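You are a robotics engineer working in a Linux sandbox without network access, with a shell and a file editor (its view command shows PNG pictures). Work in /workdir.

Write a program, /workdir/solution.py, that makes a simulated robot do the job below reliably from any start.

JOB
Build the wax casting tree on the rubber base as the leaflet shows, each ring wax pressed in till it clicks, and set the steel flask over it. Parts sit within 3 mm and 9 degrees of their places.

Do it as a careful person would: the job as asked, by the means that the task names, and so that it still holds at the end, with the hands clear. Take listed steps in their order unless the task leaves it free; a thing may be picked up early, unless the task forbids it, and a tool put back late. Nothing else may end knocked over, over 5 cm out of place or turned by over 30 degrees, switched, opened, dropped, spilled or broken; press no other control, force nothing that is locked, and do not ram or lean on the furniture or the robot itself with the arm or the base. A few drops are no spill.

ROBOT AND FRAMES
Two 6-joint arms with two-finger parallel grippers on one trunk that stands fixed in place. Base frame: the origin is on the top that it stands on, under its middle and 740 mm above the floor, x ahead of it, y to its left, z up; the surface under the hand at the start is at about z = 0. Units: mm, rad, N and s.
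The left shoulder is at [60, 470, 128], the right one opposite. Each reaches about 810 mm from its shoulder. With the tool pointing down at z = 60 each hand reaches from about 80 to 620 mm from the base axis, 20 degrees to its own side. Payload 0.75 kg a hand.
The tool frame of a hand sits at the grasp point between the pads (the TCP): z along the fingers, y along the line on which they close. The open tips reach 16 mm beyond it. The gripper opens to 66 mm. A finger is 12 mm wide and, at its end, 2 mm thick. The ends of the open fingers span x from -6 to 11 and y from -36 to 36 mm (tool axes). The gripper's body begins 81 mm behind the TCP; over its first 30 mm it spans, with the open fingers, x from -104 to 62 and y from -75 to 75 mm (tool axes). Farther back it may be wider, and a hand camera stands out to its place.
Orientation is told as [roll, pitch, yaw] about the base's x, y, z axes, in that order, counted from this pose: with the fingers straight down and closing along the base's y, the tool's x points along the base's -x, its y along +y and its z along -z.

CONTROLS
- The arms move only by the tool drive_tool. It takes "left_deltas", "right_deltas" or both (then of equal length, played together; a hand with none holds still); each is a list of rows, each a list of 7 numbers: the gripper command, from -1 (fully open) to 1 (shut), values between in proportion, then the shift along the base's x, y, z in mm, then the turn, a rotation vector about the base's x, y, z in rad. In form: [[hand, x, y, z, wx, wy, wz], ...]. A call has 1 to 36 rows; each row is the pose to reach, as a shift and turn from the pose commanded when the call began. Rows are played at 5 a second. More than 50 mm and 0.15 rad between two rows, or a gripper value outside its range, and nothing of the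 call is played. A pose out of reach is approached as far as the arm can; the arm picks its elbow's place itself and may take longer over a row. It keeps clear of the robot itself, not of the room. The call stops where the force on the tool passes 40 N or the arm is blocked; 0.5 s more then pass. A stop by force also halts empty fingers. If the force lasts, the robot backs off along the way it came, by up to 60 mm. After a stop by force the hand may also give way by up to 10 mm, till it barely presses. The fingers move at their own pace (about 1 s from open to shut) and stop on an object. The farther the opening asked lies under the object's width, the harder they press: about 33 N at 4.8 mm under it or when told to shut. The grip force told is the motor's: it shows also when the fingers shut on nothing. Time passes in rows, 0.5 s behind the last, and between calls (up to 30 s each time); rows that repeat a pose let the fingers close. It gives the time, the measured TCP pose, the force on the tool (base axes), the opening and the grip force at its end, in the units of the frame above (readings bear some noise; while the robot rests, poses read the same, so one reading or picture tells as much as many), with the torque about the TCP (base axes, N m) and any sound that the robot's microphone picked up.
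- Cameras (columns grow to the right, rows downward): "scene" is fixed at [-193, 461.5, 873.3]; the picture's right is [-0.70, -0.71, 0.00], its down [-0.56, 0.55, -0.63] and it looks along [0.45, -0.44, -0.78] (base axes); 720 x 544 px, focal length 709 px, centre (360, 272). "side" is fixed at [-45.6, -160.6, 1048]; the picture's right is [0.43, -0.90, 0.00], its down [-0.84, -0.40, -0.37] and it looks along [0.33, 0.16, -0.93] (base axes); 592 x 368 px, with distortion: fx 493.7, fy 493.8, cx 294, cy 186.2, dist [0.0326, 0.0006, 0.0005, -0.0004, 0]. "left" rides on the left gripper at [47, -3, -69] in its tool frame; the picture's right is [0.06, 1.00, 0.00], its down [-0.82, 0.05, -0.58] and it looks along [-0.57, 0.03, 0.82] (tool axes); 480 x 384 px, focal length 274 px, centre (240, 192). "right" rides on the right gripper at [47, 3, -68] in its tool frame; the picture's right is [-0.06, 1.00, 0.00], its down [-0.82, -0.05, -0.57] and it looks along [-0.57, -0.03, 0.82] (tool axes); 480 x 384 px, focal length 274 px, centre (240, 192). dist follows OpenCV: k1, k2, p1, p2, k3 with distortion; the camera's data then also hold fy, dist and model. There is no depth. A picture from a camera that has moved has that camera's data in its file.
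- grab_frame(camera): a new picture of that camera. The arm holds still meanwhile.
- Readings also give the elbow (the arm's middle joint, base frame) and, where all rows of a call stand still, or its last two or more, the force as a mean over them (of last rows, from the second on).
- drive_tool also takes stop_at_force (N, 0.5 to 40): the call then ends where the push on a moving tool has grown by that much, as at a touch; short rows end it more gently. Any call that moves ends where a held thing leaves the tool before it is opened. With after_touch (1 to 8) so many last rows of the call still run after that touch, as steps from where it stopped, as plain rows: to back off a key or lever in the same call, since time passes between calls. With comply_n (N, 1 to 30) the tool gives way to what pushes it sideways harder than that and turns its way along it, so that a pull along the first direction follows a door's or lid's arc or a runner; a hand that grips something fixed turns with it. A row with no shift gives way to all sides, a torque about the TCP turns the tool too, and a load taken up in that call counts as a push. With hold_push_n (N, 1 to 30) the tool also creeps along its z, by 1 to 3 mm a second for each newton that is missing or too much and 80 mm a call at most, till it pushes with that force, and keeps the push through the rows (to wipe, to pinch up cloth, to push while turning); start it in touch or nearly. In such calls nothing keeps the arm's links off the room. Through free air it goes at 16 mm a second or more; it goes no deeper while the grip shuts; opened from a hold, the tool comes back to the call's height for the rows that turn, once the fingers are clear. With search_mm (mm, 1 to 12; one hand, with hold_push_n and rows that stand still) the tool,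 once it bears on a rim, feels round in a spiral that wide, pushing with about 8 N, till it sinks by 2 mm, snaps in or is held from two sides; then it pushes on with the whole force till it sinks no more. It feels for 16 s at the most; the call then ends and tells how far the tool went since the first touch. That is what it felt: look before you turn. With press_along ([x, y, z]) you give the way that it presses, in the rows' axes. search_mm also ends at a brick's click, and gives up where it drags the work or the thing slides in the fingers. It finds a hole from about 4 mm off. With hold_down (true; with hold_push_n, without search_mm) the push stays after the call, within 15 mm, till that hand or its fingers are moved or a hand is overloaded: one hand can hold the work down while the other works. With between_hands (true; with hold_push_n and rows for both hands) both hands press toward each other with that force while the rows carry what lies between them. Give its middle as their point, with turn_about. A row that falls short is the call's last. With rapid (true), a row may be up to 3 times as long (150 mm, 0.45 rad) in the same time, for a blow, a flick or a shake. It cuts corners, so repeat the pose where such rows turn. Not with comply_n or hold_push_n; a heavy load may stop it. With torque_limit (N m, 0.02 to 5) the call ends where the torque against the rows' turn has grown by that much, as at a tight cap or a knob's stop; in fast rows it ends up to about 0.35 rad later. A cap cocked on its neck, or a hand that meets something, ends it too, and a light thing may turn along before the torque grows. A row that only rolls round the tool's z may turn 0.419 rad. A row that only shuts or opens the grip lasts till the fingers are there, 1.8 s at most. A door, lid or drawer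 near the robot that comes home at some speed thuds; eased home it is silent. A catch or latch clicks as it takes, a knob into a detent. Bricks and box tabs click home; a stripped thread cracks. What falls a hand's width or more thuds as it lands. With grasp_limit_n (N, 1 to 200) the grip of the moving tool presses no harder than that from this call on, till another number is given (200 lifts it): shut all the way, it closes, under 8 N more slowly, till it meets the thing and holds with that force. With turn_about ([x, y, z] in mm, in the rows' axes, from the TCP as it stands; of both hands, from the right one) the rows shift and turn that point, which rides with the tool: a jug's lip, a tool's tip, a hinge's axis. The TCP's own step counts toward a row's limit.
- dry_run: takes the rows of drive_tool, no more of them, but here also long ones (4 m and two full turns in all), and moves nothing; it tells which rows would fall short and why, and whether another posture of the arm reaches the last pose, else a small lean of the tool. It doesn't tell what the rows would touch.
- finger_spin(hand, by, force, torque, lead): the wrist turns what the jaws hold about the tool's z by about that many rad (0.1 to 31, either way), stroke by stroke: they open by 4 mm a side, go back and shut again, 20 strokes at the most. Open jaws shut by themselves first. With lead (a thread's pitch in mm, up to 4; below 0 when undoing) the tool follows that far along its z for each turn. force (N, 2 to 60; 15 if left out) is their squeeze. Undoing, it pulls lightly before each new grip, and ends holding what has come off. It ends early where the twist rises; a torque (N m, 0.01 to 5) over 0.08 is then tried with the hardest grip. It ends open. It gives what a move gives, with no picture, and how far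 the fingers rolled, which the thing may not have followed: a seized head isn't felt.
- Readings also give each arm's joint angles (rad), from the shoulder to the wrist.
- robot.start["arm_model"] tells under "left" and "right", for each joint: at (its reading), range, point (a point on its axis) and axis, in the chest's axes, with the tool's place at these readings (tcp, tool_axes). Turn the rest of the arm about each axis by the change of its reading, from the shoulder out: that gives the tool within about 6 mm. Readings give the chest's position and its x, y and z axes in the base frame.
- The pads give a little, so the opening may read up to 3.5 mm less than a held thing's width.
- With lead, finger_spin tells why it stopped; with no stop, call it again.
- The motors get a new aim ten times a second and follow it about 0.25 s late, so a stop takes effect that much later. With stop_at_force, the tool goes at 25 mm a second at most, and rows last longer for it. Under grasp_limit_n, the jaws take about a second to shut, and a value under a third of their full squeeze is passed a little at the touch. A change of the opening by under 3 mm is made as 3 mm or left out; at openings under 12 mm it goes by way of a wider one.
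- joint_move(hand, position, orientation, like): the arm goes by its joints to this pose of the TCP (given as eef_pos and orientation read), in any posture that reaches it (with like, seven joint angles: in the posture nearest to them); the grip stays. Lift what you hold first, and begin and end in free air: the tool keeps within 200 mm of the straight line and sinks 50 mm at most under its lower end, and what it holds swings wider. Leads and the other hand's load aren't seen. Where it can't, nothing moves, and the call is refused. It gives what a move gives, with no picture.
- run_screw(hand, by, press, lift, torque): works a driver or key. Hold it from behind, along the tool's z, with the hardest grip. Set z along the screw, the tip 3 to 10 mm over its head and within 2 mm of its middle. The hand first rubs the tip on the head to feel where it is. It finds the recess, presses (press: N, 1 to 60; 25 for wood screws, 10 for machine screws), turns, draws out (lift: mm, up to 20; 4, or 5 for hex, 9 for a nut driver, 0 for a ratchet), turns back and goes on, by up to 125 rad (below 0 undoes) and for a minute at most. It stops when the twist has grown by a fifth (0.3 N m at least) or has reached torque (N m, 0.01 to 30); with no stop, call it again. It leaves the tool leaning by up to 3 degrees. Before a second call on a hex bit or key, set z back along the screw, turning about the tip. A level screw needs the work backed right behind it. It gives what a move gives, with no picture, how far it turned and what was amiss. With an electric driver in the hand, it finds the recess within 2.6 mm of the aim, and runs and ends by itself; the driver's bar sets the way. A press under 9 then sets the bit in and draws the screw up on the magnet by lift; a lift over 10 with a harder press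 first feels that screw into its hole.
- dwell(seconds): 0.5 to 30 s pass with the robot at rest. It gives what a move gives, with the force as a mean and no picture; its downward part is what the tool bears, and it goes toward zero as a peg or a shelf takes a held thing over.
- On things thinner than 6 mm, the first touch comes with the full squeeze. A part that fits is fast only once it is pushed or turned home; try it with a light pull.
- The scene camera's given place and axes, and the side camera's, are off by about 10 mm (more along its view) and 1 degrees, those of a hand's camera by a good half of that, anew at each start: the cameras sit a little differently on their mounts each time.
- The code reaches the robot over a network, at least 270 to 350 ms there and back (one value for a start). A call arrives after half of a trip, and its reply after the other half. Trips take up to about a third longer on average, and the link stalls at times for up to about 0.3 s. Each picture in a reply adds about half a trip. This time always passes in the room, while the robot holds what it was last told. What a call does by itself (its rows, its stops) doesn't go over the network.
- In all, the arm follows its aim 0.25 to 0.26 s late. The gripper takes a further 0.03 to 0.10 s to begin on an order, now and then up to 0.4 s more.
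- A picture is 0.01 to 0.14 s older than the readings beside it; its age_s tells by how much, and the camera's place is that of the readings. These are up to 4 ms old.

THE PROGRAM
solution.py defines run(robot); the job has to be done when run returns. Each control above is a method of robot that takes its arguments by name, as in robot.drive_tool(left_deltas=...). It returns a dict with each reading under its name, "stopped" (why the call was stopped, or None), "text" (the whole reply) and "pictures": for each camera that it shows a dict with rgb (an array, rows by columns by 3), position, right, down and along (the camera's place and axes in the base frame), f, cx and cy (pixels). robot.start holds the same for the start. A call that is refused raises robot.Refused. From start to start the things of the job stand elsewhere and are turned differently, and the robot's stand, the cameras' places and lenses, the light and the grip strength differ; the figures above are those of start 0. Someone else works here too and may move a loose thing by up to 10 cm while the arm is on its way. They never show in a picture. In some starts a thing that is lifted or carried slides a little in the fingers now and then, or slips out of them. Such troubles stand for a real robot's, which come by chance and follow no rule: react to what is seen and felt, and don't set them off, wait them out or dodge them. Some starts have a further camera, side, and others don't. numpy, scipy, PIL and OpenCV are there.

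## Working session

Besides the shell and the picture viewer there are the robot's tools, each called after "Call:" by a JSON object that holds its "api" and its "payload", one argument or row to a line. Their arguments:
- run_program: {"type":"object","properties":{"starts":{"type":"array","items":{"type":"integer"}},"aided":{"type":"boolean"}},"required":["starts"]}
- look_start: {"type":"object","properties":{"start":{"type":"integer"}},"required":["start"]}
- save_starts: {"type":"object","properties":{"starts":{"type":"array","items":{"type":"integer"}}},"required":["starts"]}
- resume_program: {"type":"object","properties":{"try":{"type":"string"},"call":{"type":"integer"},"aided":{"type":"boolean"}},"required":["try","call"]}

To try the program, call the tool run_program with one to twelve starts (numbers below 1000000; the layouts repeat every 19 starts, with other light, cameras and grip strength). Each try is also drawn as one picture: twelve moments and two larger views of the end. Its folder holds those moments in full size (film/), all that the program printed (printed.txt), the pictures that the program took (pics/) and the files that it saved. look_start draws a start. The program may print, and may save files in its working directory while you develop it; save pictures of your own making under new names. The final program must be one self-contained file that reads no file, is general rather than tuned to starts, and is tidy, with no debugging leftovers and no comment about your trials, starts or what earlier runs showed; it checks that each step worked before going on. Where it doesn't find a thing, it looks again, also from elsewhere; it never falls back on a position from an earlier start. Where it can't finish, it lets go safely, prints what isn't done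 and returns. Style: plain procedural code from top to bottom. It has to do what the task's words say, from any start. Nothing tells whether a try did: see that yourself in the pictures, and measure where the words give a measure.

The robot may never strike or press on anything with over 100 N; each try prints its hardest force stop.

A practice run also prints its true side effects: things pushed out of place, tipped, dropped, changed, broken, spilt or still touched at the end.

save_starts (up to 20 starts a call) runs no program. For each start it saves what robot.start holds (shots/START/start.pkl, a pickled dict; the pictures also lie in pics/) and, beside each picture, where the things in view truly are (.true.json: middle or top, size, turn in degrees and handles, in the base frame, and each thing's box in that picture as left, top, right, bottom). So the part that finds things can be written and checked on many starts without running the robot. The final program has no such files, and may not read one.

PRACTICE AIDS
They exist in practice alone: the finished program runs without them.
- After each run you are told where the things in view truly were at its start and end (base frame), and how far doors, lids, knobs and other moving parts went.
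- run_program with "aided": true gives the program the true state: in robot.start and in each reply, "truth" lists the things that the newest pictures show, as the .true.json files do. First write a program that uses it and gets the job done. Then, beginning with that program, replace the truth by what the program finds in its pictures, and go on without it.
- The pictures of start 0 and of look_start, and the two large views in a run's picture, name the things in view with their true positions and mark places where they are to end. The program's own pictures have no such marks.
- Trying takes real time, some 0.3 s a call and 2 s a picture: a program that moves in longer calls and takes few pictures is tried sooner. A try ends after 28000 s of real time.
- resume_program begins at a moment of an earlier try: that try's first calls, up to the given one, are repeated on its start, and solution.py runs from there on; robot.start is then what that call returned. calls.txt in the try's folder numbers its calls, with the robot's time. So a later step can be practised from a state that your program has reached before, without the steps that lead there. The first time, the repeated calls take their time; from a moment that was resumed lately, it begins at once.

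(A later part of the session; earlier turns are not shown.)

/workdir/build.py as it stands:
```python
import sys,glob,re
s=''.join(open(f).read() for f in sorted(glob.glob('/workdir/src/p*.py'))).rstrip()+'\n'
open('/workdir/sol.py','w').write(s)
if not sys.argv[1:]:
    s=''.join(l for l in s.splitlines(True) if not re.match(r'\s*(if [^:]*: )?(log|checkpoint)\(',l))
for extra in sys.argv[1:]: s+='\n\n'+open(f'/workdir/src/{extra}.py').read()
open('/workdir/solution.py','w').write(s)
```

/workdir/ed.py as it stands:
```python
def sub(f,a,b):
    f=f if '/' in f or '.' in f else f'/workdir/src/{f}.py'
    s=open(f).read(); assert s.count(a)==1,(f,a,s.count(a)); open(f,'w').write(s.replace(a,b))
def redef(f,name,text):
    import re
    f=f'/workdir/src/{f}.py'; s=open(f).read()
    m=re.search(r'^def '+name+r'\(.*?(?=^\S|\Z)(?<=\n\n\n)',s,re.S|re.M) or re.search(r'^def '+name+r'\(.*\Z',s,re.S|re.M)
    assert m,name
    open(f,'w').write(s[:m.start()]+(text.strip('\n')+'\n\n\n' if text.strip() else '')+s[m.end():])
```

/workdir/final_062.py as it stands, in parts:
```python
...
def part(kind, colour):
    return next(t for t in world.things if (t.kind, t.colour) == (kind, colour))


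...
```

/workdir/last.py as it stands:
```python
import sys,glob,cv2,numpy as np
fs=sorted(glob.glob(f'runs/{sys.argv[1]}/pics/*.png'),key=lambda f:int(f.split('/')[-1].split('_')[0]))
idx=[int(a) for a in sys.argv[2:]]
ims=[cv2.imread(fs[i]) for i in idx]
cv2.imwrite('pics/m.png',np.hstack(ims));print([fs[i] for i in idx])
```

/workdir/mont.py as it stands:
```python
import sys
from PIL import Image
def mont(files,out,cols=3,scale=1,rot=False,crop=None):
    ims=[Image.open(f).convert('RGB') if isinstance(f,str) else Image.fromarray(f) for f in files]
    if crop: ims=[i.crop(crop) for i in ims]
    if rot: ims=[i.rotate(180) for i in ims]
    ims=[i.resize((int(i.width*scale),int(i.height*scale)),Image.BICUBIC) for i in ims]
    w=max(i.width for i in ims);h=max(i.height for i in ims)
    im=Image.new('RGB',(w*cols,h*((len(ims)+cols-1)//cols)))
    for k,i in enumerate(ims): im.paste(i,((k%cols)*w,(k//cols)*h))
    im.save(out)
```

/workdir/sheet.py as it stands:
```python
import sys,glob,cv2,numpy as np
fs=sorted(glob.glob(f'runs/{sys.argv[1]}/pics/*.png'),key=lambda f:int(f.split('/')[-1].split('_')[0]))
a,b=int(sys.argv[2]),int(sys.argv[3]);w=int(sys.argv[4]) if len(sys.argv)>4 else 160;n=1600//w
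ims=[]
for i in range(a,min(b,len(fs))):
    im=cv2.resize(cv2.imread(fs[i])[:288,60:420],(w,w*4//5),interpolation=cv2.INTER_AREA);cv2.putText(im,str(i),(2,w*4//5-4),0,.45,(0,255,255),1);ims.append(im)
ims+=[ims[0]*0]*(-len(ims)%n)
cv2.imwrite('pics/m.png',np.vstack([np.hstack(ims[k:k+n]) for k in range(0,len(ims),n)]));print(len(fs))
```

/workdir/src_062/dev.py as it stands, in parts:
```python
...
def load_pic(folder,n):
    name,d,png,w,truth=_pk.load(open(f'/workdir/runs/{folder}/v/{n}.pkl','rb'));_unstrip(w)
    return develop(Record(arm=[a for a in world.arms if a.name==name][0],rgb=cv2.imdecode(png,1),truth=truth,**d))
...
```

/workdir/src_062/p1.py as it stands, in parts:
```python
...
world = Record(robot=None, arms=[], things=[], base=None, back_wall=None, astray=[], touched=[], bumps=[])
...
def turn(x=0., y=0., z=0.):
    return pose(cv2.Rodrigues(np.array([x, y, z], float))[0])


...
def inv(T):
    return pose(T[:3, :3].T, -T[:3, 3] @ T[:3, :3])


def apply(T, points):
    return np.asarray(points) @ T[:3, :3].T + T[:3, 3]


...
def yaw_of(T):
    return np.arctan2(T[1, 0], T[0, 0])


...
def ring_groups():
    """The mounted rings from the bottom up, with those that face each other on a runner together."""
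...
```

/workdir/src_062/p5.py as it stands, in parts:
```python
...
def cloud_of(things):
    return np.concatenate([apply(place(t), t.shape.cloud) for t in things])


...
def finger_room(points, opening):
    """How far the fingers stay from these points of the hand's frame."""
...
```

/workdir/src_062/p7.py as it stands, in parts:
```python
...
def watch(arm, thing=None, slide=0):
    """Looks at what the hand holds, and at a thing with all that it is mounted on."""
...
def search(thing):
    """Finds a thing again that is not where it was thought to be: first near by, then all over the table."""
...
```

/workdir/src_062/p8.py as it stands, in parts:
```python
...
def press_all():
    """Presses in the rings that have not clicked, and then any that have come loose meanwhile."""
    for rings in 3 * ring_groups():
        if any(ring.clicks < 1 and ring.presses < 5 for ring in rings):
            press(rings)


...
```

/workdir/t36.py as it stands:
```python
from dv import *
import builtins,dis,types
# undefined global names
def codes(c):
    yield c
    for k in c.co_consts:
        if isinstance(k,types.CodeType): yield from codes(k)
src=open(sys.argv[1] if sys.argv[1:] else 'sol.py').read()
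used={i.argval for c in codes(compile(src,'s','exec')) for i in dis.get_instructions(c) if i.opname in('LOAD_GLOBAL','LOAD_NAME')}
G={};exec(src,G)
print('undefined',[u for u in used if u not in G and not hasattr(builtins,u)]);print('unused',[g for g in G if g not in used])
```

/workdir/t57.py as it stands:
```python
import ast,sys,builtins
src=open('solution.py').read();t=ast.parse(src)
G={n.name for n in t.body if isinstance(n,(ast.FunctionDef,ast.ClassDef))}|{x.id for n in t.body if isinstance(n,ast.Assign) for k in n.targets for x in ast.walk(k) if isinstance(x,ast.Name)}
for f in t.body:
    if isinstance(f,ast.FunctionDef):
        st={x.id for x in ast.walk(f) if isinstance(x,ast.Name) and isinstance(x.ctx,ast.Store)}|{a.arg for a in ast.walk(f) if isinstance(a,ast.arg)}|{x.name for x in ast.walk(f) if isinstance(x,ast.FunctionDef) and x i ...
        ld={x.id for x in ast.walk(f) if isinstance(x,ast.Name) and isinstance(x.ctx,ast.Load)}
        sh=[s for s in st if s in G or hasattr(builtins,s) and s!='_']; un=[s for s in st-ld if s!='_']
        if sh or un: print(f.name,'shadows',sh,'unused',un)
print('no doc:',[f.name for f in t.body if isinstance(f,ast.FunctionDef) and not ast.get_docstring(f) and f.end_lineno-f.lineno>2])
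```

View /workdir/runs/063_start226/film.png

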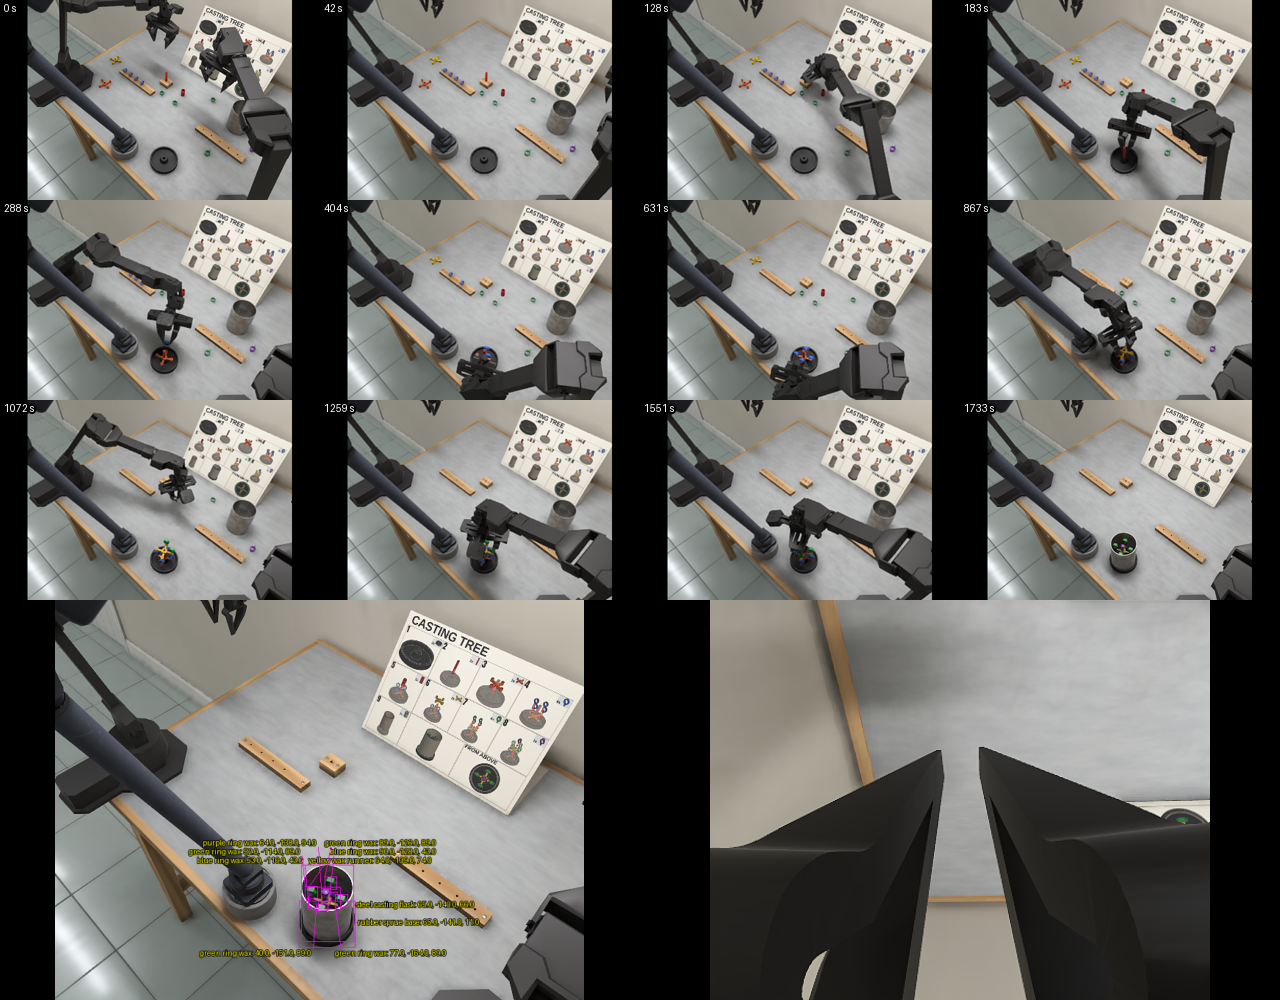

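```bash
cd /workdir && n=$(ls runs/063_start226/pics/*.png | wc -l); echo $n; ./py sheet.py 063_start226 $((n-70)) $n 160
```

```text
235
235
```

View /workdir/pics/m.png

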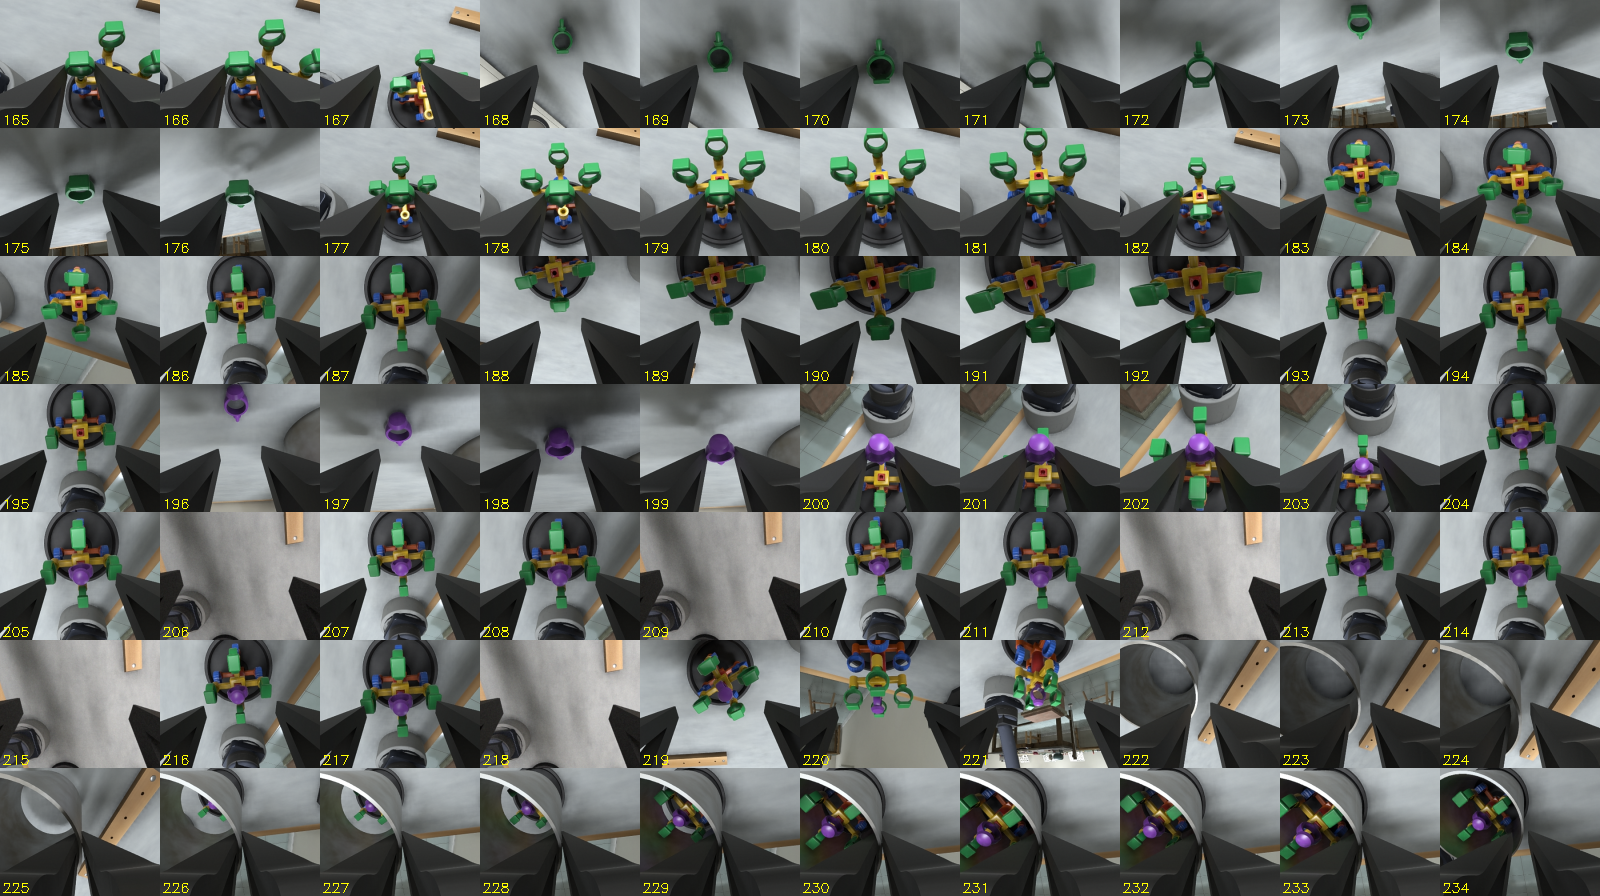

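```bash
cd /workdir && awk '{ if ($4=="grab_frame") {k++; if (k>=200 && k<=207) print $0, "pic", k-1} }' runs/063_start226/calls.txt; grep -c grab_frame runs/063_start226/calls.txt; ls runs/063_start226/pics/*.png | sort -t/ -k4 -n | head -6; echo; grep -n -i "heard" runs/058_start214/replies.txt | sed 's/drive {[^}]*}//' | cut -c1-150 | tail -30
```

```text
683 1386.0 s grab_frame pic 199
686 1395.4 s grab_frame pic 200
688 1399.1 s grab_frame pic 201
707 1435.3 s grab_frame pic 202
711 1445.4 s grab_frame pic 203
713 1448.9 s grab_frame pic 204
730 1482.1 s grab_frame pic 205
734 1492.2 s grab_frame pic 206
231
runs/063_start226/pics/000_left.png
runs/063_start226/pics/000_right.png
runs/063_start226/pics/000_scene.png
runs/063_start226/pics/000_side.png
runs/063_start226/pics/007_left.png
runs/063_start226/pics/009_left.png

184:#268 t523.0  [334.6, 5.2, 72.4] F[1.1, -2.7, 24.8] o53.4 g0.1 {'heard': 'snap'}
185:#269 t524.5  [334.6, 5.6, 72.0] F[-5.2, 9.6, 22.8] o53.6 g0.1 {'heard': 'snap'}
216:#310 t598.7  [332.6, 12.8, 72.5] F[-0.3, 0.8, 24.6] o53.6 g1.0 {'heard': 'snap'}
217:#311 t600.1  [332.9, 12.5, 72.2] F[0.2, -1.6, 29.0] o53.4 g0.8 {'heard': 'snap'}
434:#614 t1190.6  [334.6, 5.2, 118.9] F[-7.6, 12.5, 18.4] o53.5 g0.6 {'heard': 'snap, snap'}
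492:#691 t1336.6  [334.3, 11.6, 118.9] F[-5.2, 11.7, 17.2] o54.3 g0.4 {'heard': 'snap, snap'}
562:#784 t1519.0  [333.9, 10.5, 123.7] F[4.4, -7.6, 14.6] o4.3 g0.0 {'heard': 'snap'}
```

```bash
cd /workdir && for f in runs/0{48,49,50,51,58}_start*/replies.txt; do p=$(grep -c "pop" $f); [ $p -gt 0 ] && echo $f && grep "heard" $f | grep -B1 -A1 pop | sed -E "s/drive \{[^}]*\} \[[^]]*\]//" | cut -c1-110; done 2>/dev/null | head -70
```

```text
runs/051_start173/replies.txt
#615 t1204.6  F[1.3, -0.9, 17.6] o53.3 g0.3 {'heard': 'snap, snap'}
#650 t1268.1  F[1.0, 2.9, -1.0] o26.2 g0.1 {'heard': 'pop'}
#682 t1336.2  F[0.4, -1.6, 15.0] o3.1 g0.1 {'heard': 'snap'}
```

```bash
cd /workdir && sed -n 660,686p runs/063_start226/calls.txt | tr '\n' ';'; cat > solution.py <<'E'
def run(robot):
    s = robot.start
    print({k: v for k, v in s.items() if k in ('time', 'heard', 'stopped', 'left_eef_pos', 'left_ft_force', 'left_opening', 'right_eef_pos', 'right_ft_force', 'right_opening')})
E
```

```text
660 1343.3 s grab_frame;661 1345.0 s drive_tool;662 1346.9 s drive_tool;663 1348.2 s drive_tool;664 1350.7 s drive_tool;665 1351.0 s grab_frame;666 1361.3 s drive_tool;667 1361.7 s grab_frame;668 1364.3 s drive_tool;669 1364.7 s grab_frame;670 1366.4 s drive_tool;671 1368.0 s drive_tool;672 1369.5 s drive_tool;673 1371.0 s drive_tool;674 1372.5 s drive_tool;675 1374.7 s drive_tool;676 1376.2 s drive_tool;677 1377.6 s drive_tool;678 1379.1 s drive_tool;679 1380.5 s drive_tool;680 1380.9 s grab_frame;681 1382.4 s drive_tool;682 1385.6 s drive_tool;683 1386.0 s grab_frame;684 1393.3 s drive_tool;685 1395.0 s drive_tool;686 1395.4 s grab_frame;
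```

Call:
{"api": "resume_program", "payload": {
  "try": "063_start226",
  "call": 679
}}

```text
start 226: the program ran to its end; ended at 1381 s after 0 calls; force stops 0; side effects: tree dome is still touched; picture: runs/064_start226/film.png
truly, at the start (base frame, mm): rubber sprue base middle [66.0, -143.0, 11.0], turned -153.0 degrees; red sprue rod middle [360.0, 120.0, 42.0], turned -90.0 degrees; orange wax runner middle [156.0, 329.0, 6.0], turned -10.0 degrees; red wax spacer middle [363.0, 19.0, 17.0], turned 176.0 degrees; yellow wax runner middle [300.0, 426.0, 6.0], turned 112.0 degrees; steel casting flask middle [389.0, -256.0, 60.0], turned 39.0 degrees; blue ring wax middle [270.0, 310.0, 25.0], turned 0.0 degrees; blue ring wax middle [270.0, 270.0, 25.0], turned 0.0 degrees; blue ring wax middle [270.0, 230.0, 25.0], turned 0.0 degrees; blue ring wax middle [270.0, 190.0, 25.0], turned 0.0 degrees; green ring wax middle [300.0, 7.0, 4.0], turned 155.0 degrees; green ring wax middle [300.0, 91.0, 4.0], turned 134.0 degrees; green ring wax middle [208.0, -242.0, 4.0], turned -90.0 degrees; green ring wax middle [431.0, -104.0, 4.0], turned 148.0 degrees; purple ring wax middle [341.0, -358.0, 5.0], turned -89.0 degrees; casting leaflet middle [614.0, -46.0, 133.0], turned -90.0 degrees
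truly, at the end (base frame, mm): rubber sprue base middle [66.0, -143.0, 11.0], turned -153.0 degrees; red sprue rod middle [67.0, -142.0, 44.0], turned 28.0 degrees; orange wax runner middle [67.0, -142.0, 28.0], turned 117.0 degrees; red wax spacer middle [67.0, -142.0, 51.0], turned -73.0 degrees; yellow wax runner middle [67.0, -142.0, 74.0], turned -152.0 degrees; steel casting flask middle [389.0, -256.0, 60.0], turned 39.0 degrees; blue ring wax middle [91.0, -130.0, 43.0], turned -61.0 degrees; blue ring wax middle [42.0, -155.0, 43.0], turned 120.0 degrees; blue ring wax middle [79.0, -167.0, 43.0], turned -64.0 degrees; blue ring wax middle [54.0, -118.0, 43.0], turned -66.0 degrees; green ring wax middle [54.0, -118.0, 89.0], turned 119.0 degrees; green ring wax middle [81.0, -167.0, 89.0], turned 117.0 degrees; green ring wax middle [92.0, -129.0, 89.0], turned 116.0 degrees; green ring wax middle [43.0, -155.0, 89.0], turned 117.0 degrees; purple ring wax middle [68.0, -142.0, 94.0], turned -145.0 degrees
{'stopped': None, 'time': 1380.5, 'left_eef_pos': [346.1, 446.7, 256.8], 'left_ft_force': [-0.9, 0.1, 0.0], 'left_opening': 30.7, 'right_eef_pos': [74.5, -156.7, 96.3], 'right_ft_force': [1.5, -1.2, 4.1], 'right_opening': 21.2}
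```

Call:
{"api": "resume_program", "payload": {
  "try": "063_start226",
  "call": 682
}}

```text
start 226: the program ran to its end; ended at 1386 s after 0 calls; force stops 0; side effects: none; picture: runs/065_start226/film.png
truly, at the start (base frame, mm): rubber sprue base middle [66.0, -143.0, 11.0], turned -153.0 degrees; red sprue rod middle [360.0, 120.0, 42.0], turned -90.0 degrees; orange wax runner middle [156.0, 329.0, 6.0], turned -10.0 degrees; red wax spacer middle [363.0, 19.0, 17.0], turned 176.0 degrees; yellow wax runner middle [300.0, 426.0, 6.0], turned 112.0 degrees; steel casting flask middle [389.0, -256.0, 60.0], turned 39.0 degrees; blue ring wax middle [270.0, 310.0, 25.0], turned 0.0 degrees; blue ring wax middle [270.0, 270.0, 25.0], turned 0.0 degrees; blue ring wax middle [270.0, 230.0, 25.0], turned 0.0 degrees; blue ring wax middle [270.0, 190.0, 25.0], turned 0.0 degrees; green ring wax middle [300.0, 7.0, 4.0], turned 155.0 degrees; green ring wax middle [300.0, 91.0, 4.0], turned 134.0 degrees; green ring wax middle [208.0, -242.0, 4.0], turned -90.0 degrees; green ring wax middle [431.0, -104.0, 4.0], turned 148.0 degrees; purple ring wax middle [341.0, -358.0, 5.0], turned -89.0 degrees; casting leaflet middle [614.0, -46.0, 133.0], turned -90.0 degrees
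truly, at the end (base frame, mm): rubber sprue base middle [66.0, -143.0, 11.0], turned -153.0 degrees; red sprue rod middle [67.0, -142.0, 44.0], turned 27.0 degrees; orange wax runner middle [67.0, -142.0, 28.0], turned 117.0 degrees; red wax spacer middle [67.0, -142.0, 51.0], turned -73.0 degrees; yellow wax runner middle [67.0, -142.0, 74.0], turned -152.0 degrees; steel casting flask middle [389.0, -256.0, 60.0], turned 39.0 degrees; blue ring wax middle [91.0, -130.0, 43.0], turned -61.0 degrees; blue ring wax middle [42.0, -155.0, 43.0], turned 120.0 degrees; blue ring wax middle [79.0, -167.0, 43.0], turned -64.0 degrees; blue ring wax middle [54.0, -118.0, 43.0], turned -66.0 degrees; green ring wax middle [54.0, -118.0, 89.0], turned 119.0 degrees; green ring wax middle [80.0, -167.0, 89.0], turned 117.0 degrees; green ring wax middle [92.0, -129.0, 89.0], turned 116.0 degrees; green ring wax middle [43.0, -155.0, 89.0], turned 117.0 degrees; purple ring wax middle [67.0, -142.0, 94.0], turned -148.0 degrees
{'stopped': None, 'time': 1385.6, 'left_eef_pos': [346.1, 446.7, 256.8], 'left_ft_force': [-0.9, 0.1, 0.0], 'left_opening': 30.7, 'right_eef_pos': [74.3, -157.0, 130.4], 'right_ft_force': [-1.5, 0.2, -7.2], 'right_opening': 25.2, 'heard': 'snap'}
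```

Call:
{"api": "resume_program", "payload": {
  "try": "063_start226",
  "call": 681
}}

```text
start 226: the program ran to its end; ended at 1383 s after 0 calls; force stops 0; side effects: none; picture: runs/066_start226/film.png
truly, at the start (base frame, mm): rubber sprue base middle [66.0, -143.0, 11.0], turned -153.0 degrees; red sprue rod middle [360.0, 120.0, 42.0], turned -90.0 degrees; orange wax runner middle [156.0, 329.0, 6.0], turned -10.0 degrees; red wax spacer middle [363.0, 19.0, 17.0], turned 176.0 degrees; yellow wax runner middle [300.0, 426.0, 6.0], turned 112.0 degrees; steel casting flask middle [389.0, -256.0, 60.0], turned 39.0 degrees; blue ring wax middle [270.0, 310.0, 25.0], turned 0.0 degrees; blue ring wax middle [270.0, 270.0, 25.0], turned 0.0 degrees; blue ring wax middle [270.0, 230.0, 25.0], turned 0.0 degrees; blue ring wax middle [270.0, 190.0, 25.0], turned 0.0 degrees; green ring wax middle [300.0, 7.0, 4.0], turned 155.0 degrees; green ring wax middle [300.0, 91.0, 4.0], turned 134.0 degrees; green ring wax middle [208.0, -242.0, 4.0], turned -90.0 degrees; green ring wax middle [431.0, -104.0, 4.0], turned 148.0 degrees; purple ring wax middle [341.0, -358.0, 5.0], turned -89.0 degrees; casting leaflet middle [614.0, -46.0, 133.0], turned -90.0 degrees
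truly, at the end (base frame, mm): rubber sprue base middle [66.0, -143.0, 11.0], turned -153.0 degrees; red sprue rod middle [67.0, -142.0, 44.0], turned 27.0 degrees; orange wax runner middle [67.0, -142.0, 28.0], turned 117.0 degrees; red wax spacer middle [67.0, -142.0, 51.0], turned -73.0 degrees; yellow wax runner middle [67.0, -142.0, 74.0], turned -152.0 degrees; steel casting flask middle [389.0, -256.0, 60.0], turned 39.0 degrees; blue ring wax middle [91.0, -130.0, 43.0], turned -61.0 degrees; blue ring wax middle [42.0, -155.0, 43.0], turned 120.0 degrees; blue ring wax middle [79.0, -167.0, 43.0], turned -64.0 degrees; blue ring wax middle [54.0, -118.0, 43.0], turned -66.0 degrees; green ring wax middle [54.0, -118.0, 89.0], turned 119.0 degrees; green ring wax middle [80.0, -167.0, 89.0], turned 117.0 degrees; green ring wax middle [92.0, -129.0, 89.0], turned 116.0 degrees; green ring wax middle [43.0, -155.0, 89.0], turned 117.0 degrees; purple ring wax middle [67.0, -142.0, 94.0], turned -148.0 degrees
{'stopped': None, 'time': 1382.4, 'left_eef_pos': [346.1, 446.7, 256.8], 'left_ft_force': [-0.9, 0.1, 0.0], 'left_opening': 30.7, 'right_eef_pos': [74.6, -156.1, 95.4], 'right_ft_force': [1.7, 0.0, 3.4], 'right_opening': 25.2, 'heard': 'pop'}
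```

```bash
cd /workdir && cp final_062.py solution.py
sed -n 434,494p runs/058_start214/replies.txt | sed -E "s/drive \{'(left|right)_deltas': ([0-9]+)[^}]*\}/\2/; s/ t[0-9.]+//; s/ g[0-9.]+//" | cut -c1-90; grep -h Setback runs/058_start214/printed.txt
```

```text
#614 3 [334.6, 5.2, 118.9] F[-7.6, 12.5, 18.4] o53.5 {'heard': 'snap, snap'}
#615 13 [334.7, 4.7, 119.4] F[0.2, -0.2, -0.3] o53.2 
#616 7 [335.1, 3.5, 145.5] F[-9.4, 17.7, -6.3] o53.2 
#618 13 [333.0, 8.3, 139.0] F[9.9, -17.2, 2.0] o53.2 
#619 2 [333.0, 8.4, 139.2] F[8.9, -16.8, 1.9] o53.2 
#621 2 [344.4, -451.5, 255.8] F[-0.5, -0.2, -0.2] o31.2 
#622 19 [346.6, 458.3, 255.8] F[8.1, -1.3, 5.4] o53.2 
#623 17 [352.5, -9.8, 158.3] F[-9.8, -14.4, -4.8] o31.2 
#625 7 [351.4, -8.2, 127.3] F[3.5, 5.6, 3.5] o31.2 
#626 3 [351.1, -8.3, 133.0] F[7.2, 11.1, -1.8] o31.2 
#628 7 [354.2, -8.0, 108.0] F[0.7, 2.7, 4.6] o31.2 
#629 3 [352.5, -7.1, 106.4] F[12.8, 20.1, 1.4] o31.2 
#630 3 [352.6, -8.8, 105.8] F[12.6, 18.4, 1.6] o31.2 
#632 3 [351.9, -9.0, 102.7] F[13.8, 19.1, 1.3] o31.2 
#633 2 [351.0, -10.2, 103.1] F[-1.0, -0.6, -0.1] o21.4 
#634 2 [351.0, -10.1, 103.5] F[6.4, 10.4, -0.3] o21.2 
#636 6 [352.4, -8.1, 103.4] F[-9.5, -15.9, -3.2] o21.2 
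#638 3 [352.6, -6.6, 102.5] F[-7.1, -12.0, -1.9] o21.2 
#640 2 [352.5, -5.5, 102.3] F[-6.9, -9.9, -1.9] o31.2 
#641 12 [352.4, -5.1, 138.5] F[-11.0, -16.8, -5.8] o31.2 
#642 18 [331.3, 16.4, 141.2] F[8.7, 15.8, 2.5] o31.2 
#643 2 [331.2, 16.4, 140.8] F[8.6, 16.6, 2.1] o53.2 
#645 2 [331.1, 16.3, 140.3] F[8.0, 16.9, 2.0] o30.9 
#646 18 [353.6, -8.2, 146.6] F[11.4, 18.0, 3.4] o30.9 
#648 5 [354.0, -8.2, 129.1] F[4.8, 8.9, 3.7] o30.9 
#650 6 [353.9, -8.5, 105.8] F[2.1, 2.9, 4.2] o30.9 
#652 3 [352.8, -8.5, 100.6] F[1.5, 0.8, 3.1] o30.9 
#653 3 [352.4, -7.8, 102.1] F[-5.4, -8.8, -4.6] o30.9 
#654 3 [353.2, -6.5, 101.7] F[1.2, 3.3, 2.0] o30.9 
#655 2 [353.0, -6.9, 101.6] F[-6.1, -10.3, -0.4] o21.4 
#656 2 [353.1, -7.0, 101.5] F[-6.6, -11.3, 0.2] o21.2 
#658 3 [352.2, -7.2, 101.3] F[12.1, 20.5, 1.3] o21.2 
#660 2 [352.0, -7.1, 101.8] F[3.5, 7.1, -2.4] o31.2 
#661 12 [351.5, -7.8, 137.4] F[-10.6, -16.9, -4.6] o31.2 
#662 17 [332.5, 17.4, 143.0] F[8.0, 15.0, 2.5] o31.2 
#663 2 [332.4, 17.6, 140.9] F[9.1, 16.5, 2.2] o53.2 
#665 4 [331.6, 16.0, 131.2] F[8.5, 16.6, 1.0] o53.2 
#667 4 [331.8, 15.6, 124.8] F[1.2, 3.0, 3.3] o53.2 
#668 5 [332.7, 15.3, 122.7] F[7.4, 14.9, 3.6] o53.2 
#669 3 [332.3, 14.9, 122.5] F[7.5, 12.0, 5.8] o53.2 
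#670 3 [331.5, 13.4, 122.4] F[4.8, 8.2, 8.1] o53.2 
#671 4 [331.4, 13.1, 122.8] F[0.5, 0.6, -3.1] o53.2 
#672 7 [331.3, 13.2, 148.8] F[0.8, 1.3, -4.9] o53.2 
#673 19 [351.3, -451.2, 257.5] F[8.7, 0.8, 3.9] o53.2 
#674 12 [294.9, 104.4, 241.8] F[-7.6, 12.8, -7.1] o53.2 
#675 2 [294.8, 104.7, 242.1] F[-3.4, 6.1, -4.1] o66.0 
#677 16 [335.2, 10.1, 151.2] F[4.5, -6.5, 4.9] o66.0 
#678 2 [334.9, 10.3, 149.9] F[-0.1, 1.2, 0.8] o54.0 
#680 6 [334.2, 11.5, 126.5] F[10.3, -16.4, 3.2] o54.0 
#682 3 [333.3, 9.9, 124.1] F[7.8, -12.8, 2.5] o54.0 
#683 3 [332.6, 11.0, 121.6] F[6.2, -12.3, 3.8] o54.0 
#684 3 [334.0, 11.2, 121.5] F[-7.6, 14.6, -3.7] o54.0 
#685 4 [334.4, 10.7, 120.1] F[7.7, -12.9, 11.1] o54.1 
#686 3 [334.3, 11.0, 120.1] F[0.0, -0.1, 7.9] o54.1 
#687 3 [334.4, 11.1, 120.0] F[-0.7, 2.9, 9.6] o54.1 
#688 3 [334.3, 11.2, 120.1] F[-7.1, 9.9, 10.2] o54.1 
#689 3 [334.5, 11.3, 120.0] F[-1.3, 1.3, 15.9] o54.1 
#690 3 [334.5, 11.3, 119.9] F[4.6, -8.8, 23.0] o54.1 
#691 3 [334.3, 11.6, 118.9] F[-5.2, 11.7, 17.2] o54.3 {'heard': 'snap, snap'}
#692 12 [333.8, 11.9, 120.4] F[2.8, -3.4, -0.2] o54.0 
#693 7 [333.1, 13.1, 142.9] F[-8.1, 13.9, -5.0] o54.0 
Setback: a green ring did not click.
Setback: the fingers did not close on the green ring.
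Setback: a green ring did not click.
```

```bash
cd /workdir && cat > t71.py <<'E'
import glob,re,collections
c=collections.Counter();odd=[]
for f in sorted(glob.glob('runs/0[45]*_start*/replies.txt')):
    if f<'runs/048': continue
    for l in open(f):
        if 'heard' in l and ('snap' in l or 'pop' in l or 'click' in l):
            o=float(re.search(r' o([\d.]+)',l).group(1));g=float(re.search(r' g([\d.]+)',l).group(1))
            k='pair' if o>50 else 'single' if o<6 and g<3 else 'held/other'
            c[k]+=1
            if k=='held/other': odd.append((f.split('/')[1],re.sub(r"drive \{[^}]*\} ",'',l.strip())))
print(c)
for o in odd: print(*o)
E
python3 t71.py | cut -c1-140; grep -c "did not click" runs/0{48,49,50,51,56,57,58,62,63}_start*/printed.txt | grep -v ":0" | tr '\n' ' '
```

```text
Counter({'pair': 284, 'single': 49, 'held/other': 1})
051_start173 #650 t1268.1 [141.7, 214.0, 98.1] F[1.0, 2.9, -1.0] o26.2 g0.1 {'heard': 'pop'}
runs/048_start119/printed.txt:2 runs/048_start126/printed.txt:1 runs/050_start157/printed.txt:1 runs/050_start158/printed.txt:2 runs/051_start176/printed.txt:1 runs/058_start214/printed.txt:2 runs/062_start221/printed.txt:1 runs/063_start226/printed.txt:4 runs/063_start227/printed.txt:3 runs/063_start230/printed.txt:2 runs/063_start232/printed.txt:1 runs/063_start233/printed.txt:1 
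```

```bash
cd /workdir && cat ed.py && grep -n "def listen" -A10 src/p*.py | cut -c1-150 && grep -n "thing.host, thing.seat = parent" -B2 -A6 src/p8.py
```

```text
def sub(f,a,b):
    f=f if '/' in f or '.' in f else f'/workdir/src/{f}.py'
    s=open(f).read(); assert s.count(a)==1,(f,a,s.count(a)); open(f,'w').write(s.replace(a,b))
def redef(f,name,text):
    import re
    f=f'/workdir/src/{f}.py'; s=open(f).read()
    m=re.search(r'^def '+name+r'\(.*?(?=^\S|\Z)(?<=\n\n\n)',s,re.S|re.M) or re.search(r'^def '+name+r'\(.*\Z',s,re.S|re.M)
    assert m,name
    open(f,'w').write(s[:m.start()]+(text.strip('\n')+'\n\n\n' if text.strip() else '')+s[m.end():])
src/p3.py:119:def listen(arm, heard):
src/p3.py-120-    """Clicks count for the things that the fingers work on; a pop, against the fast rings nearest to the fingers."""
src/p3.py-121-    for thing in world.touched:
src/p3.py-122-        thing.clicks = min(thing.clicks + (heard.count('snap') + heard.count('click')) / len(world.touched), 1)
src/p3.py-123-    for _ in range(heard.count('pop')):
src/p3.py-124-        fast = [rings for rings in ring_groups() if any(ring.clicks for ring in rings)]
src/p3.py-125-        rings = min(fast, key=lambda rings: finger_room(apply(inv(arm.T), cloud_of(rings)), arm.opening), default=[])
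src/p3.py-126-        for ring in rings:
src/p3.py-127-            ring.clicks, ring.presses = max(ring.clicks - 1 / len(rings), 0), 0
src/p3.py-128-
src/p3.py-129-
277-    else:
278-        raise Trouble(f'the {title(thing)} does not go in')
279:    thing.host, thing.seat = parent, shift(*seat[:3, 3])
280-    let_go(arm, thing, parent)
281-    thing.T = thing.seat @ turn(z=yaw_of(thing.T))
282-    watch(arm, thing, 12)
283-
284-
285-def straighten(ring):
```

```bash
cd /workdir && n=$(ls runs/063_start227/pics/*.png | wc -l); echo $n; ./py sheet.py 063_start227 $((n-120)) $((n-10)) 133
```

```text
253
253
```

View /workdir/pics/m.png

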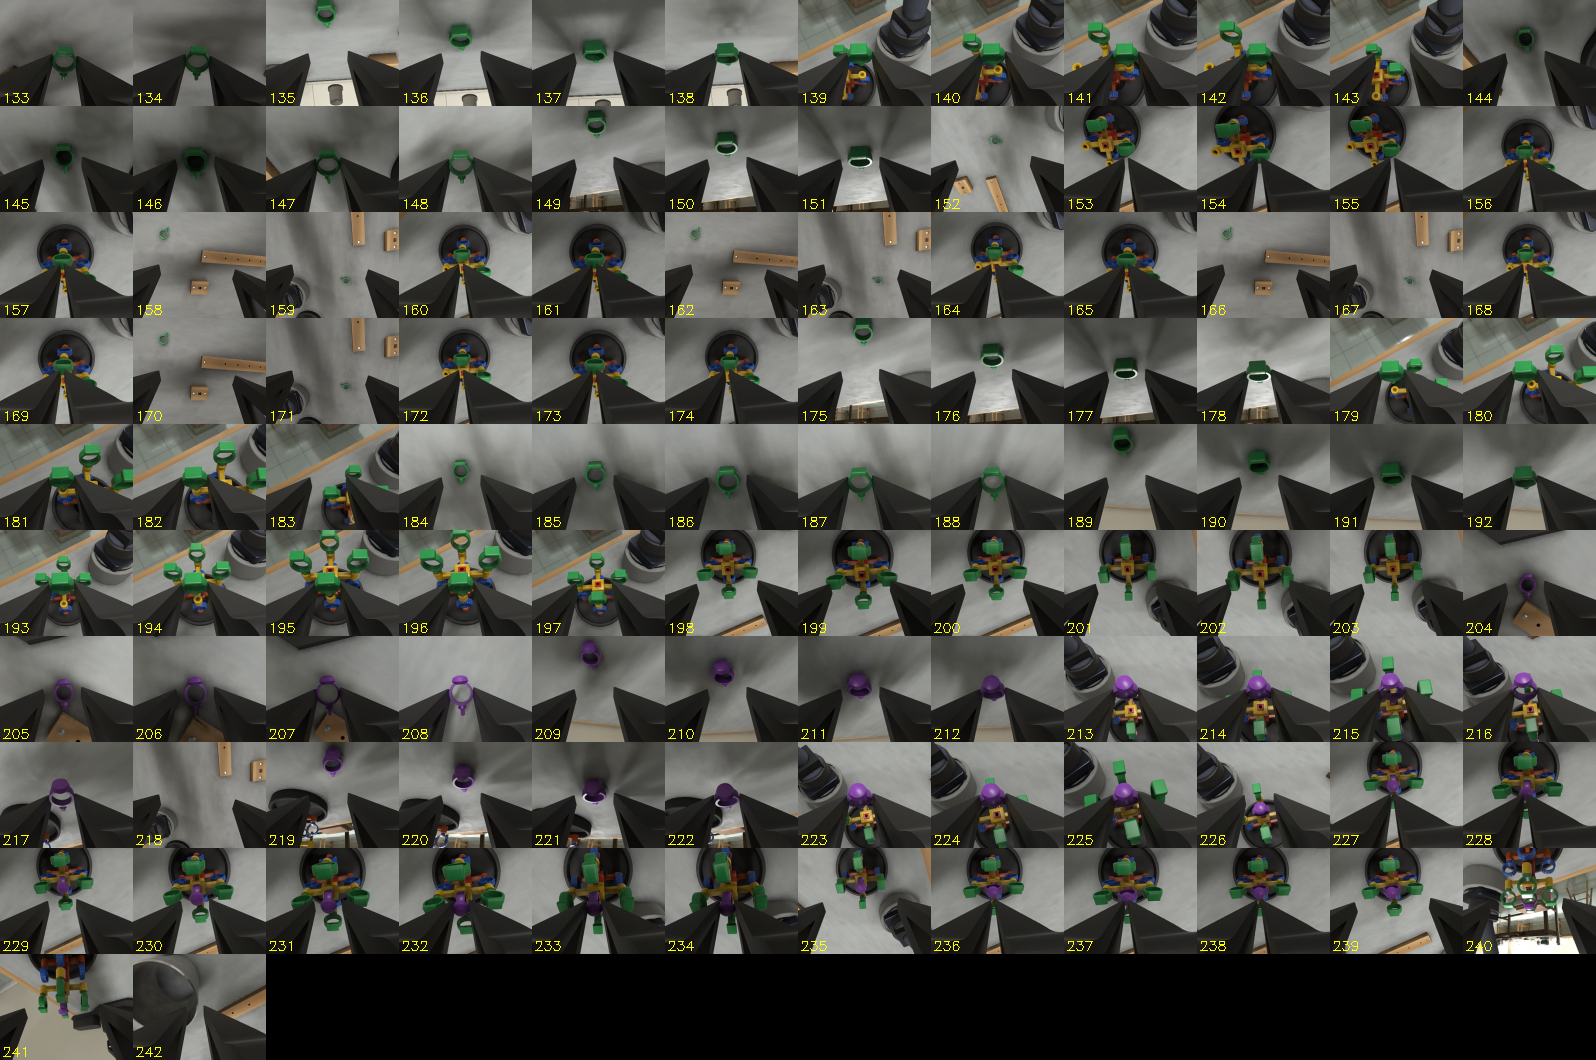

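```bash
cd /workdir && cat > e59.py <<'E'
from ed import *
redef('p3','listen','''
def listen(arm, heard):
    """Clicks count for the things that the fingers work on. After a pop, those are the fast rings nearest to them."""
    for sound in heard.split():
        if 'pop' in sound:
            fast = [rings for rings in ring_groups() if any(ring.clicks for ring in rings)]
            world.touched = min(fast, key=lambda rings: finger_room(apply(inv(arm.T), cloud_of(rings)), arm.opening),
                                default=[])
            for ring in world.touched:
                ring.clicks, ring.presses = max(ring.clicks - 1 / len(world.touched), 0), 0
        elif 'snap' in sound or 'click' in sound:
            for thing in world.touched:
                thing.clicks = min(thing.clicks + 1 / len(world.touched), 1)
''')
sub('p8','''    thing.T = thing.seat @ turn(z=yaw_of(thing.T))
    watch(arm, thing, 12)
''','''    thing.T = thing.seat @ turn(z=yaw_of(thing.T))
    thing.clicks *= abs(thing.T[1, 0]) < .25  # a ring that went in crosswise has yet to be turned and pressed
    watch(arm, thing, 12)
''')
sub('p8','''    """Presses in the rings that have not clicked, and then any that have come loose meanwhile."""
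    for rings in 3 * ring_groups():
        if any(ring.clicks < 1 and ring.presses < 5 for ring in rings):
''','''    """Presses in the rings that have not clicked, and then any that have come loose meanwhile."""
    for rings in 3 * ring_groups():
        balanced = len(rings) == 2 or rings[0].owner.kind == 'rod'
        if balanced and any(ring.clicks < 1 and ring.presses < 5 for ring in rings):
''')
E
python3 e59.py
awk '{ if ($4=="grab_frame") {k++; if (k>=147 && k<=149) print $0, "sheet", k+3} }' runs/063_start227/calls.txt
a=$(awk '{ if ($4=="grab_frame") {k++; if (k==147) print $1} }' runs/063_start227/calls.txt); sed -n "$a,$((a+16))p" runs/063_start227/calls.txt | tr '\n' ';'; ./py last.py 063_start227 149 151 152
```

```text
467 1011.0 s grab_frame sheet 150
469 1013.3 s grab_frame sheet 151
473 1023.0 s grab_frame sheet 152
467 1011.0 s grab_frame;468 1013.0 s drive_tool;469 1013.3 s grab_frame;470 1015.7 s drive_tool;471 1020.1 s drive_tool;472 1022.7 s drive_tool;473 1023.0 s grab_frame;474 1027.4 s drive_tool;475 1031.9 s drive_tool;476 1032.2 s grab_frame;477 1034.8 s drive_tool;478 1035.1 s grab_frame;479 1036.8 s drive_tool;480 1038.6 s drive_tool;481 1040.0 s drive_tool;482 1041.4 s drive_tool;483 1042.8 s drive_tool;['runs/063_start227/pics/513_right.png', 'runs/063_start227/pics/517_right.png', 'runs/063_start227/pics/521_right.png']
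```

View /workdir/pics/m.png

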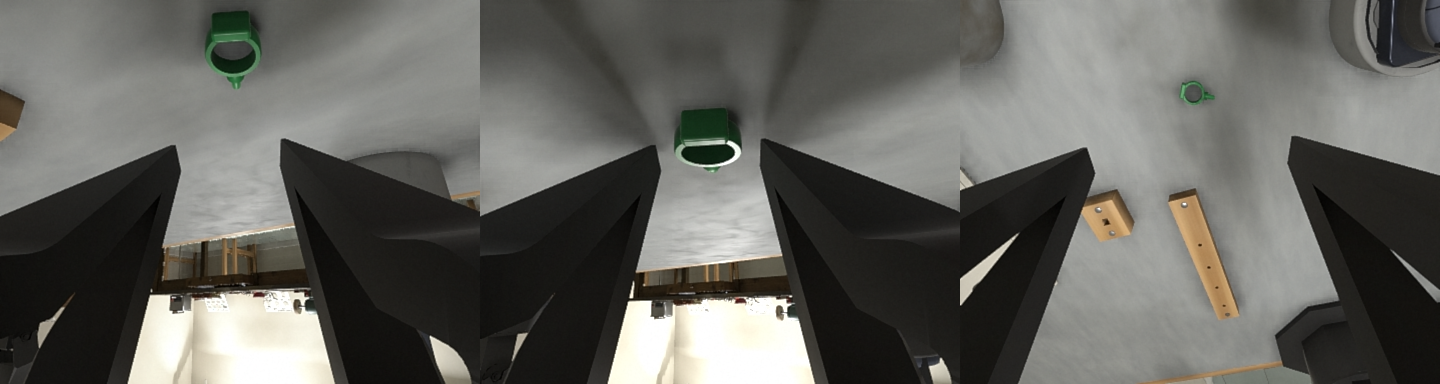

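```bash
cd /workdir && grep joint_move runs/063_start227/calls.txt | tr '\n' ';'; echo; awk '{ if ($4=="grab_frame") {k++; if (k>=150 && k<=156) print $0, "sheet", k+3} }' runs/063_start227/calls.txt | tr '\n' ';'; echo; sed -n 494,516p runs/063_start227/calls.txt | awk '{printf "%s:%s:%s ", $1,$2,substr($4,1,5)}'
```

```text
1 0.9 s joint_move;3 5.1 s joint_move;504 1074.2 s joint_move;
476 1032.2 s grab_frame sheet 153;478 1035.1 s grab_frame sheet 154;486 1047.5 s grab_frame sheet 155;489 1050.8 s grab_frame sheet 156;491 1053.6 s grab_frame sheet 157;508 1083.7 s grab_frame sheet 158;510 1087.9 s grab_frame sheet 159;
494:1058.8:drive 495:1060.2:drive 496:1061.6:drive 497:1063.0:drive 498:1064.5:drive 499:1065.9:drive 500:1067.4:drive 501:1068.8:drive 502:1070.9:drive 503:1073.1:drive 504:1074.2:joint 505:1078.3:drive 506:1081.8:drive 507:1083.4:drive 508:1083.7:grab_ 509:1087.5:drive 510:1087.9:grab_ 511:1091.8:drive 512:1095.9:drive 513:1097.2:drive 514:1097.5:grab_ 515:1100.0:drive 516:1100.3:grab_ 
```

```bash
cd /workdir && python3 build.py && cat dv.py | head -12; ls runs/051_start173/v | sort -n | awk -F. '$1>640 && $1<660' | tr '\n' ' '
```

```text
exec(open('/workdir/sol.py').read()+open('/workdir/src/dev.py').read())
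from mont import mont
import glob,sys,time
def picnums(folder): return sorted(int(f.split('/')[-1][:-4]) for f in glob.glob(f'/workdir/runs/{folder}/v/*.pkl'))
def overlay(pic,things=None,scale=1,crop=None):
    im=cv2.resize(pic.rgb,None,fx=scale,fy=scale,interpolation=cv2.INTER_CUBIC)
    items=[(t.shape,place(t),t.colour) for t in (things if things is not None else world.things)]+fingers(pic)
    lab=render(pic,items)
    for k in range(len(items)):
        P,n,l=outline(pic,items,k,lab)
        if len(P):
            for u in ((project(pic,P)+.5)*scale-.5).round().astype(int): im[u[1]:u[1]+1+(scale>2),u[0]:u[0]+1+(scale>2)]=(255,0,255) if items[k][2] not in('purple','red','orange') else (0,255,255)
649.pkl 652.pkl 656.pkl 659.pkl 
```

```bash
cd /workdir && cat > t72.py <<'E'
from dv import *
def state(): return [[round(r.clicks,2) for r in g] for g in ring_groups()], part('purple','purple').clicks
for sounds in (['pop','snap'],['pop, snap'],['pop'],['snap'],['None'],['snap, snap']):
    pic=load_pic('051_start173',649);arm=pic.arm
    purple=part('purple','purple');world.touched=[purple]
    for s in sounds: listen(arm,s)
    print(sounds,state())
print([(len(g),g[0].owner.kind) for g in ring_groups()])
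pic=load_pic('051_start173',652)
print([(len(g),g[0].owner.kind,round(g[0].T[1,0],2)) for g in ring_groups()])
E
./py t72.py; ./py t36.py solution.py; python3 t57.py; awk 'length>120' solution.py; diff final_062.py solution.py
```

```text
['pop', 'snap'] ([[np.float64(1.0), np.float64(1.0)], [1, 1], [np.float64(1.0), np.float64(1.0)], [1.0, 1.0]], np.float64(0.0))
['pop, snap'] ([[np.float64(1.0), np.float64(1.0)], [1, 1], [np.float64(1.0), np.float64(1.0)], [1.0, 1.0]], np.float64(0.0))
['pop'] ([[np.float64(1.0), np.float64(1.0)], [1, 1], [np.float64(1.0), np.float64(1.0)], [0.5, 0.5]], np.float64(0.0))
['snap'] ([[np.float64(1.0), np.float64(1.0)], [1, 1], [np.float64(1.0), np.float64(1.0)], [1, 1]], np.float64(1.0))
['None'] ([[np.float64(1.0), np.float64(1.0)], [1, 1], [np.float64(1.0), np.float64(1.0)], [1, 1]], np.float64(0.0))
['snap, snap'] ([[np.float64(1.0), np.float64(1.0)], [1, 1], [np.float64(1.0), np.float64(1.0)], [1, 1]], 1)
[(2, 'runner'), (2, 'runner'), (2, 'runner'), (2, 'runner')]
[(2, 'runner', np.float64(0.07)), (2, 'runner', np.float64(0.0)), (2, 'runner', np.float64(-0.04)), (2, 'runner', np.float64(-0.02)), (1, 'rod', np.float64(1.0))]
undefined []
unused ['__builtins__', '__doc__', 'run']
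no doc: ['pose', 'take_readings', 'view_pose']
650,657c650,660
<     """Clicks count for the things that the fingers work on; a pop, against the fast rings nearest to the fingers."""
<     for thing in world.touched:
<         thing.clicks = min(thing.clicks + (heard.count('snap') + heard.count('click')) / len(world.touched), 1)
<     for _ in range(heard.count('pop')):
<         fast = [rings for rings in ring_groups() if any(ring.clicks for ring in rings)]
<         rings = min(fast, key=lambda rings: finger_room(apply(inv(arm.T), cloud_of(rings)), arm.opening), default=[])
<         for ring in rings:
<             ring.clicks, ring.presses = max(ring.clicks - 1 / len(rings), 0), 0
---
>     """Clicks count for the things that the fingers work on. After a pop, those are the fast rings nearest to them."""
>     for sound in heard.split():
>         if 'pop' in sound:
>             fast = [rings for rings in ring_groups() if any(ring.clicks for ring in rings)]
>             world.touched = min(fast, key=lambda rings: finger_room(apply(inv(arm.T), cloud_of(rings)), arm.opening),
>                                 default=[])
>             for ring in world.touched:
>                 ring.clicks, ring.presses = max(ring.clicks - 1 / len(world.touched), 0), 0
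>         elif 'snap' in sound or 'click' in sound:
>             for thing in world.touched:
>                 thing.clicks = min(thing.clicks + 1 / len(world.touched), 1)
2067a2071
>     thing.clicks *= abs(thing.T[1, 0]) < .25  # a ring that went in crosswise has yet to be turned and pressed
2198c2202,2203
<         if any(ring.clicks < 1 and ring.presses < 5 for ring in rings):
---
>         balanced = len(rings) == 2 or rings[0].owner.kind == 'rod'
>         if balanced and any(ring.clicks < 1 and ring.presses < 5 for ring in rings):
```

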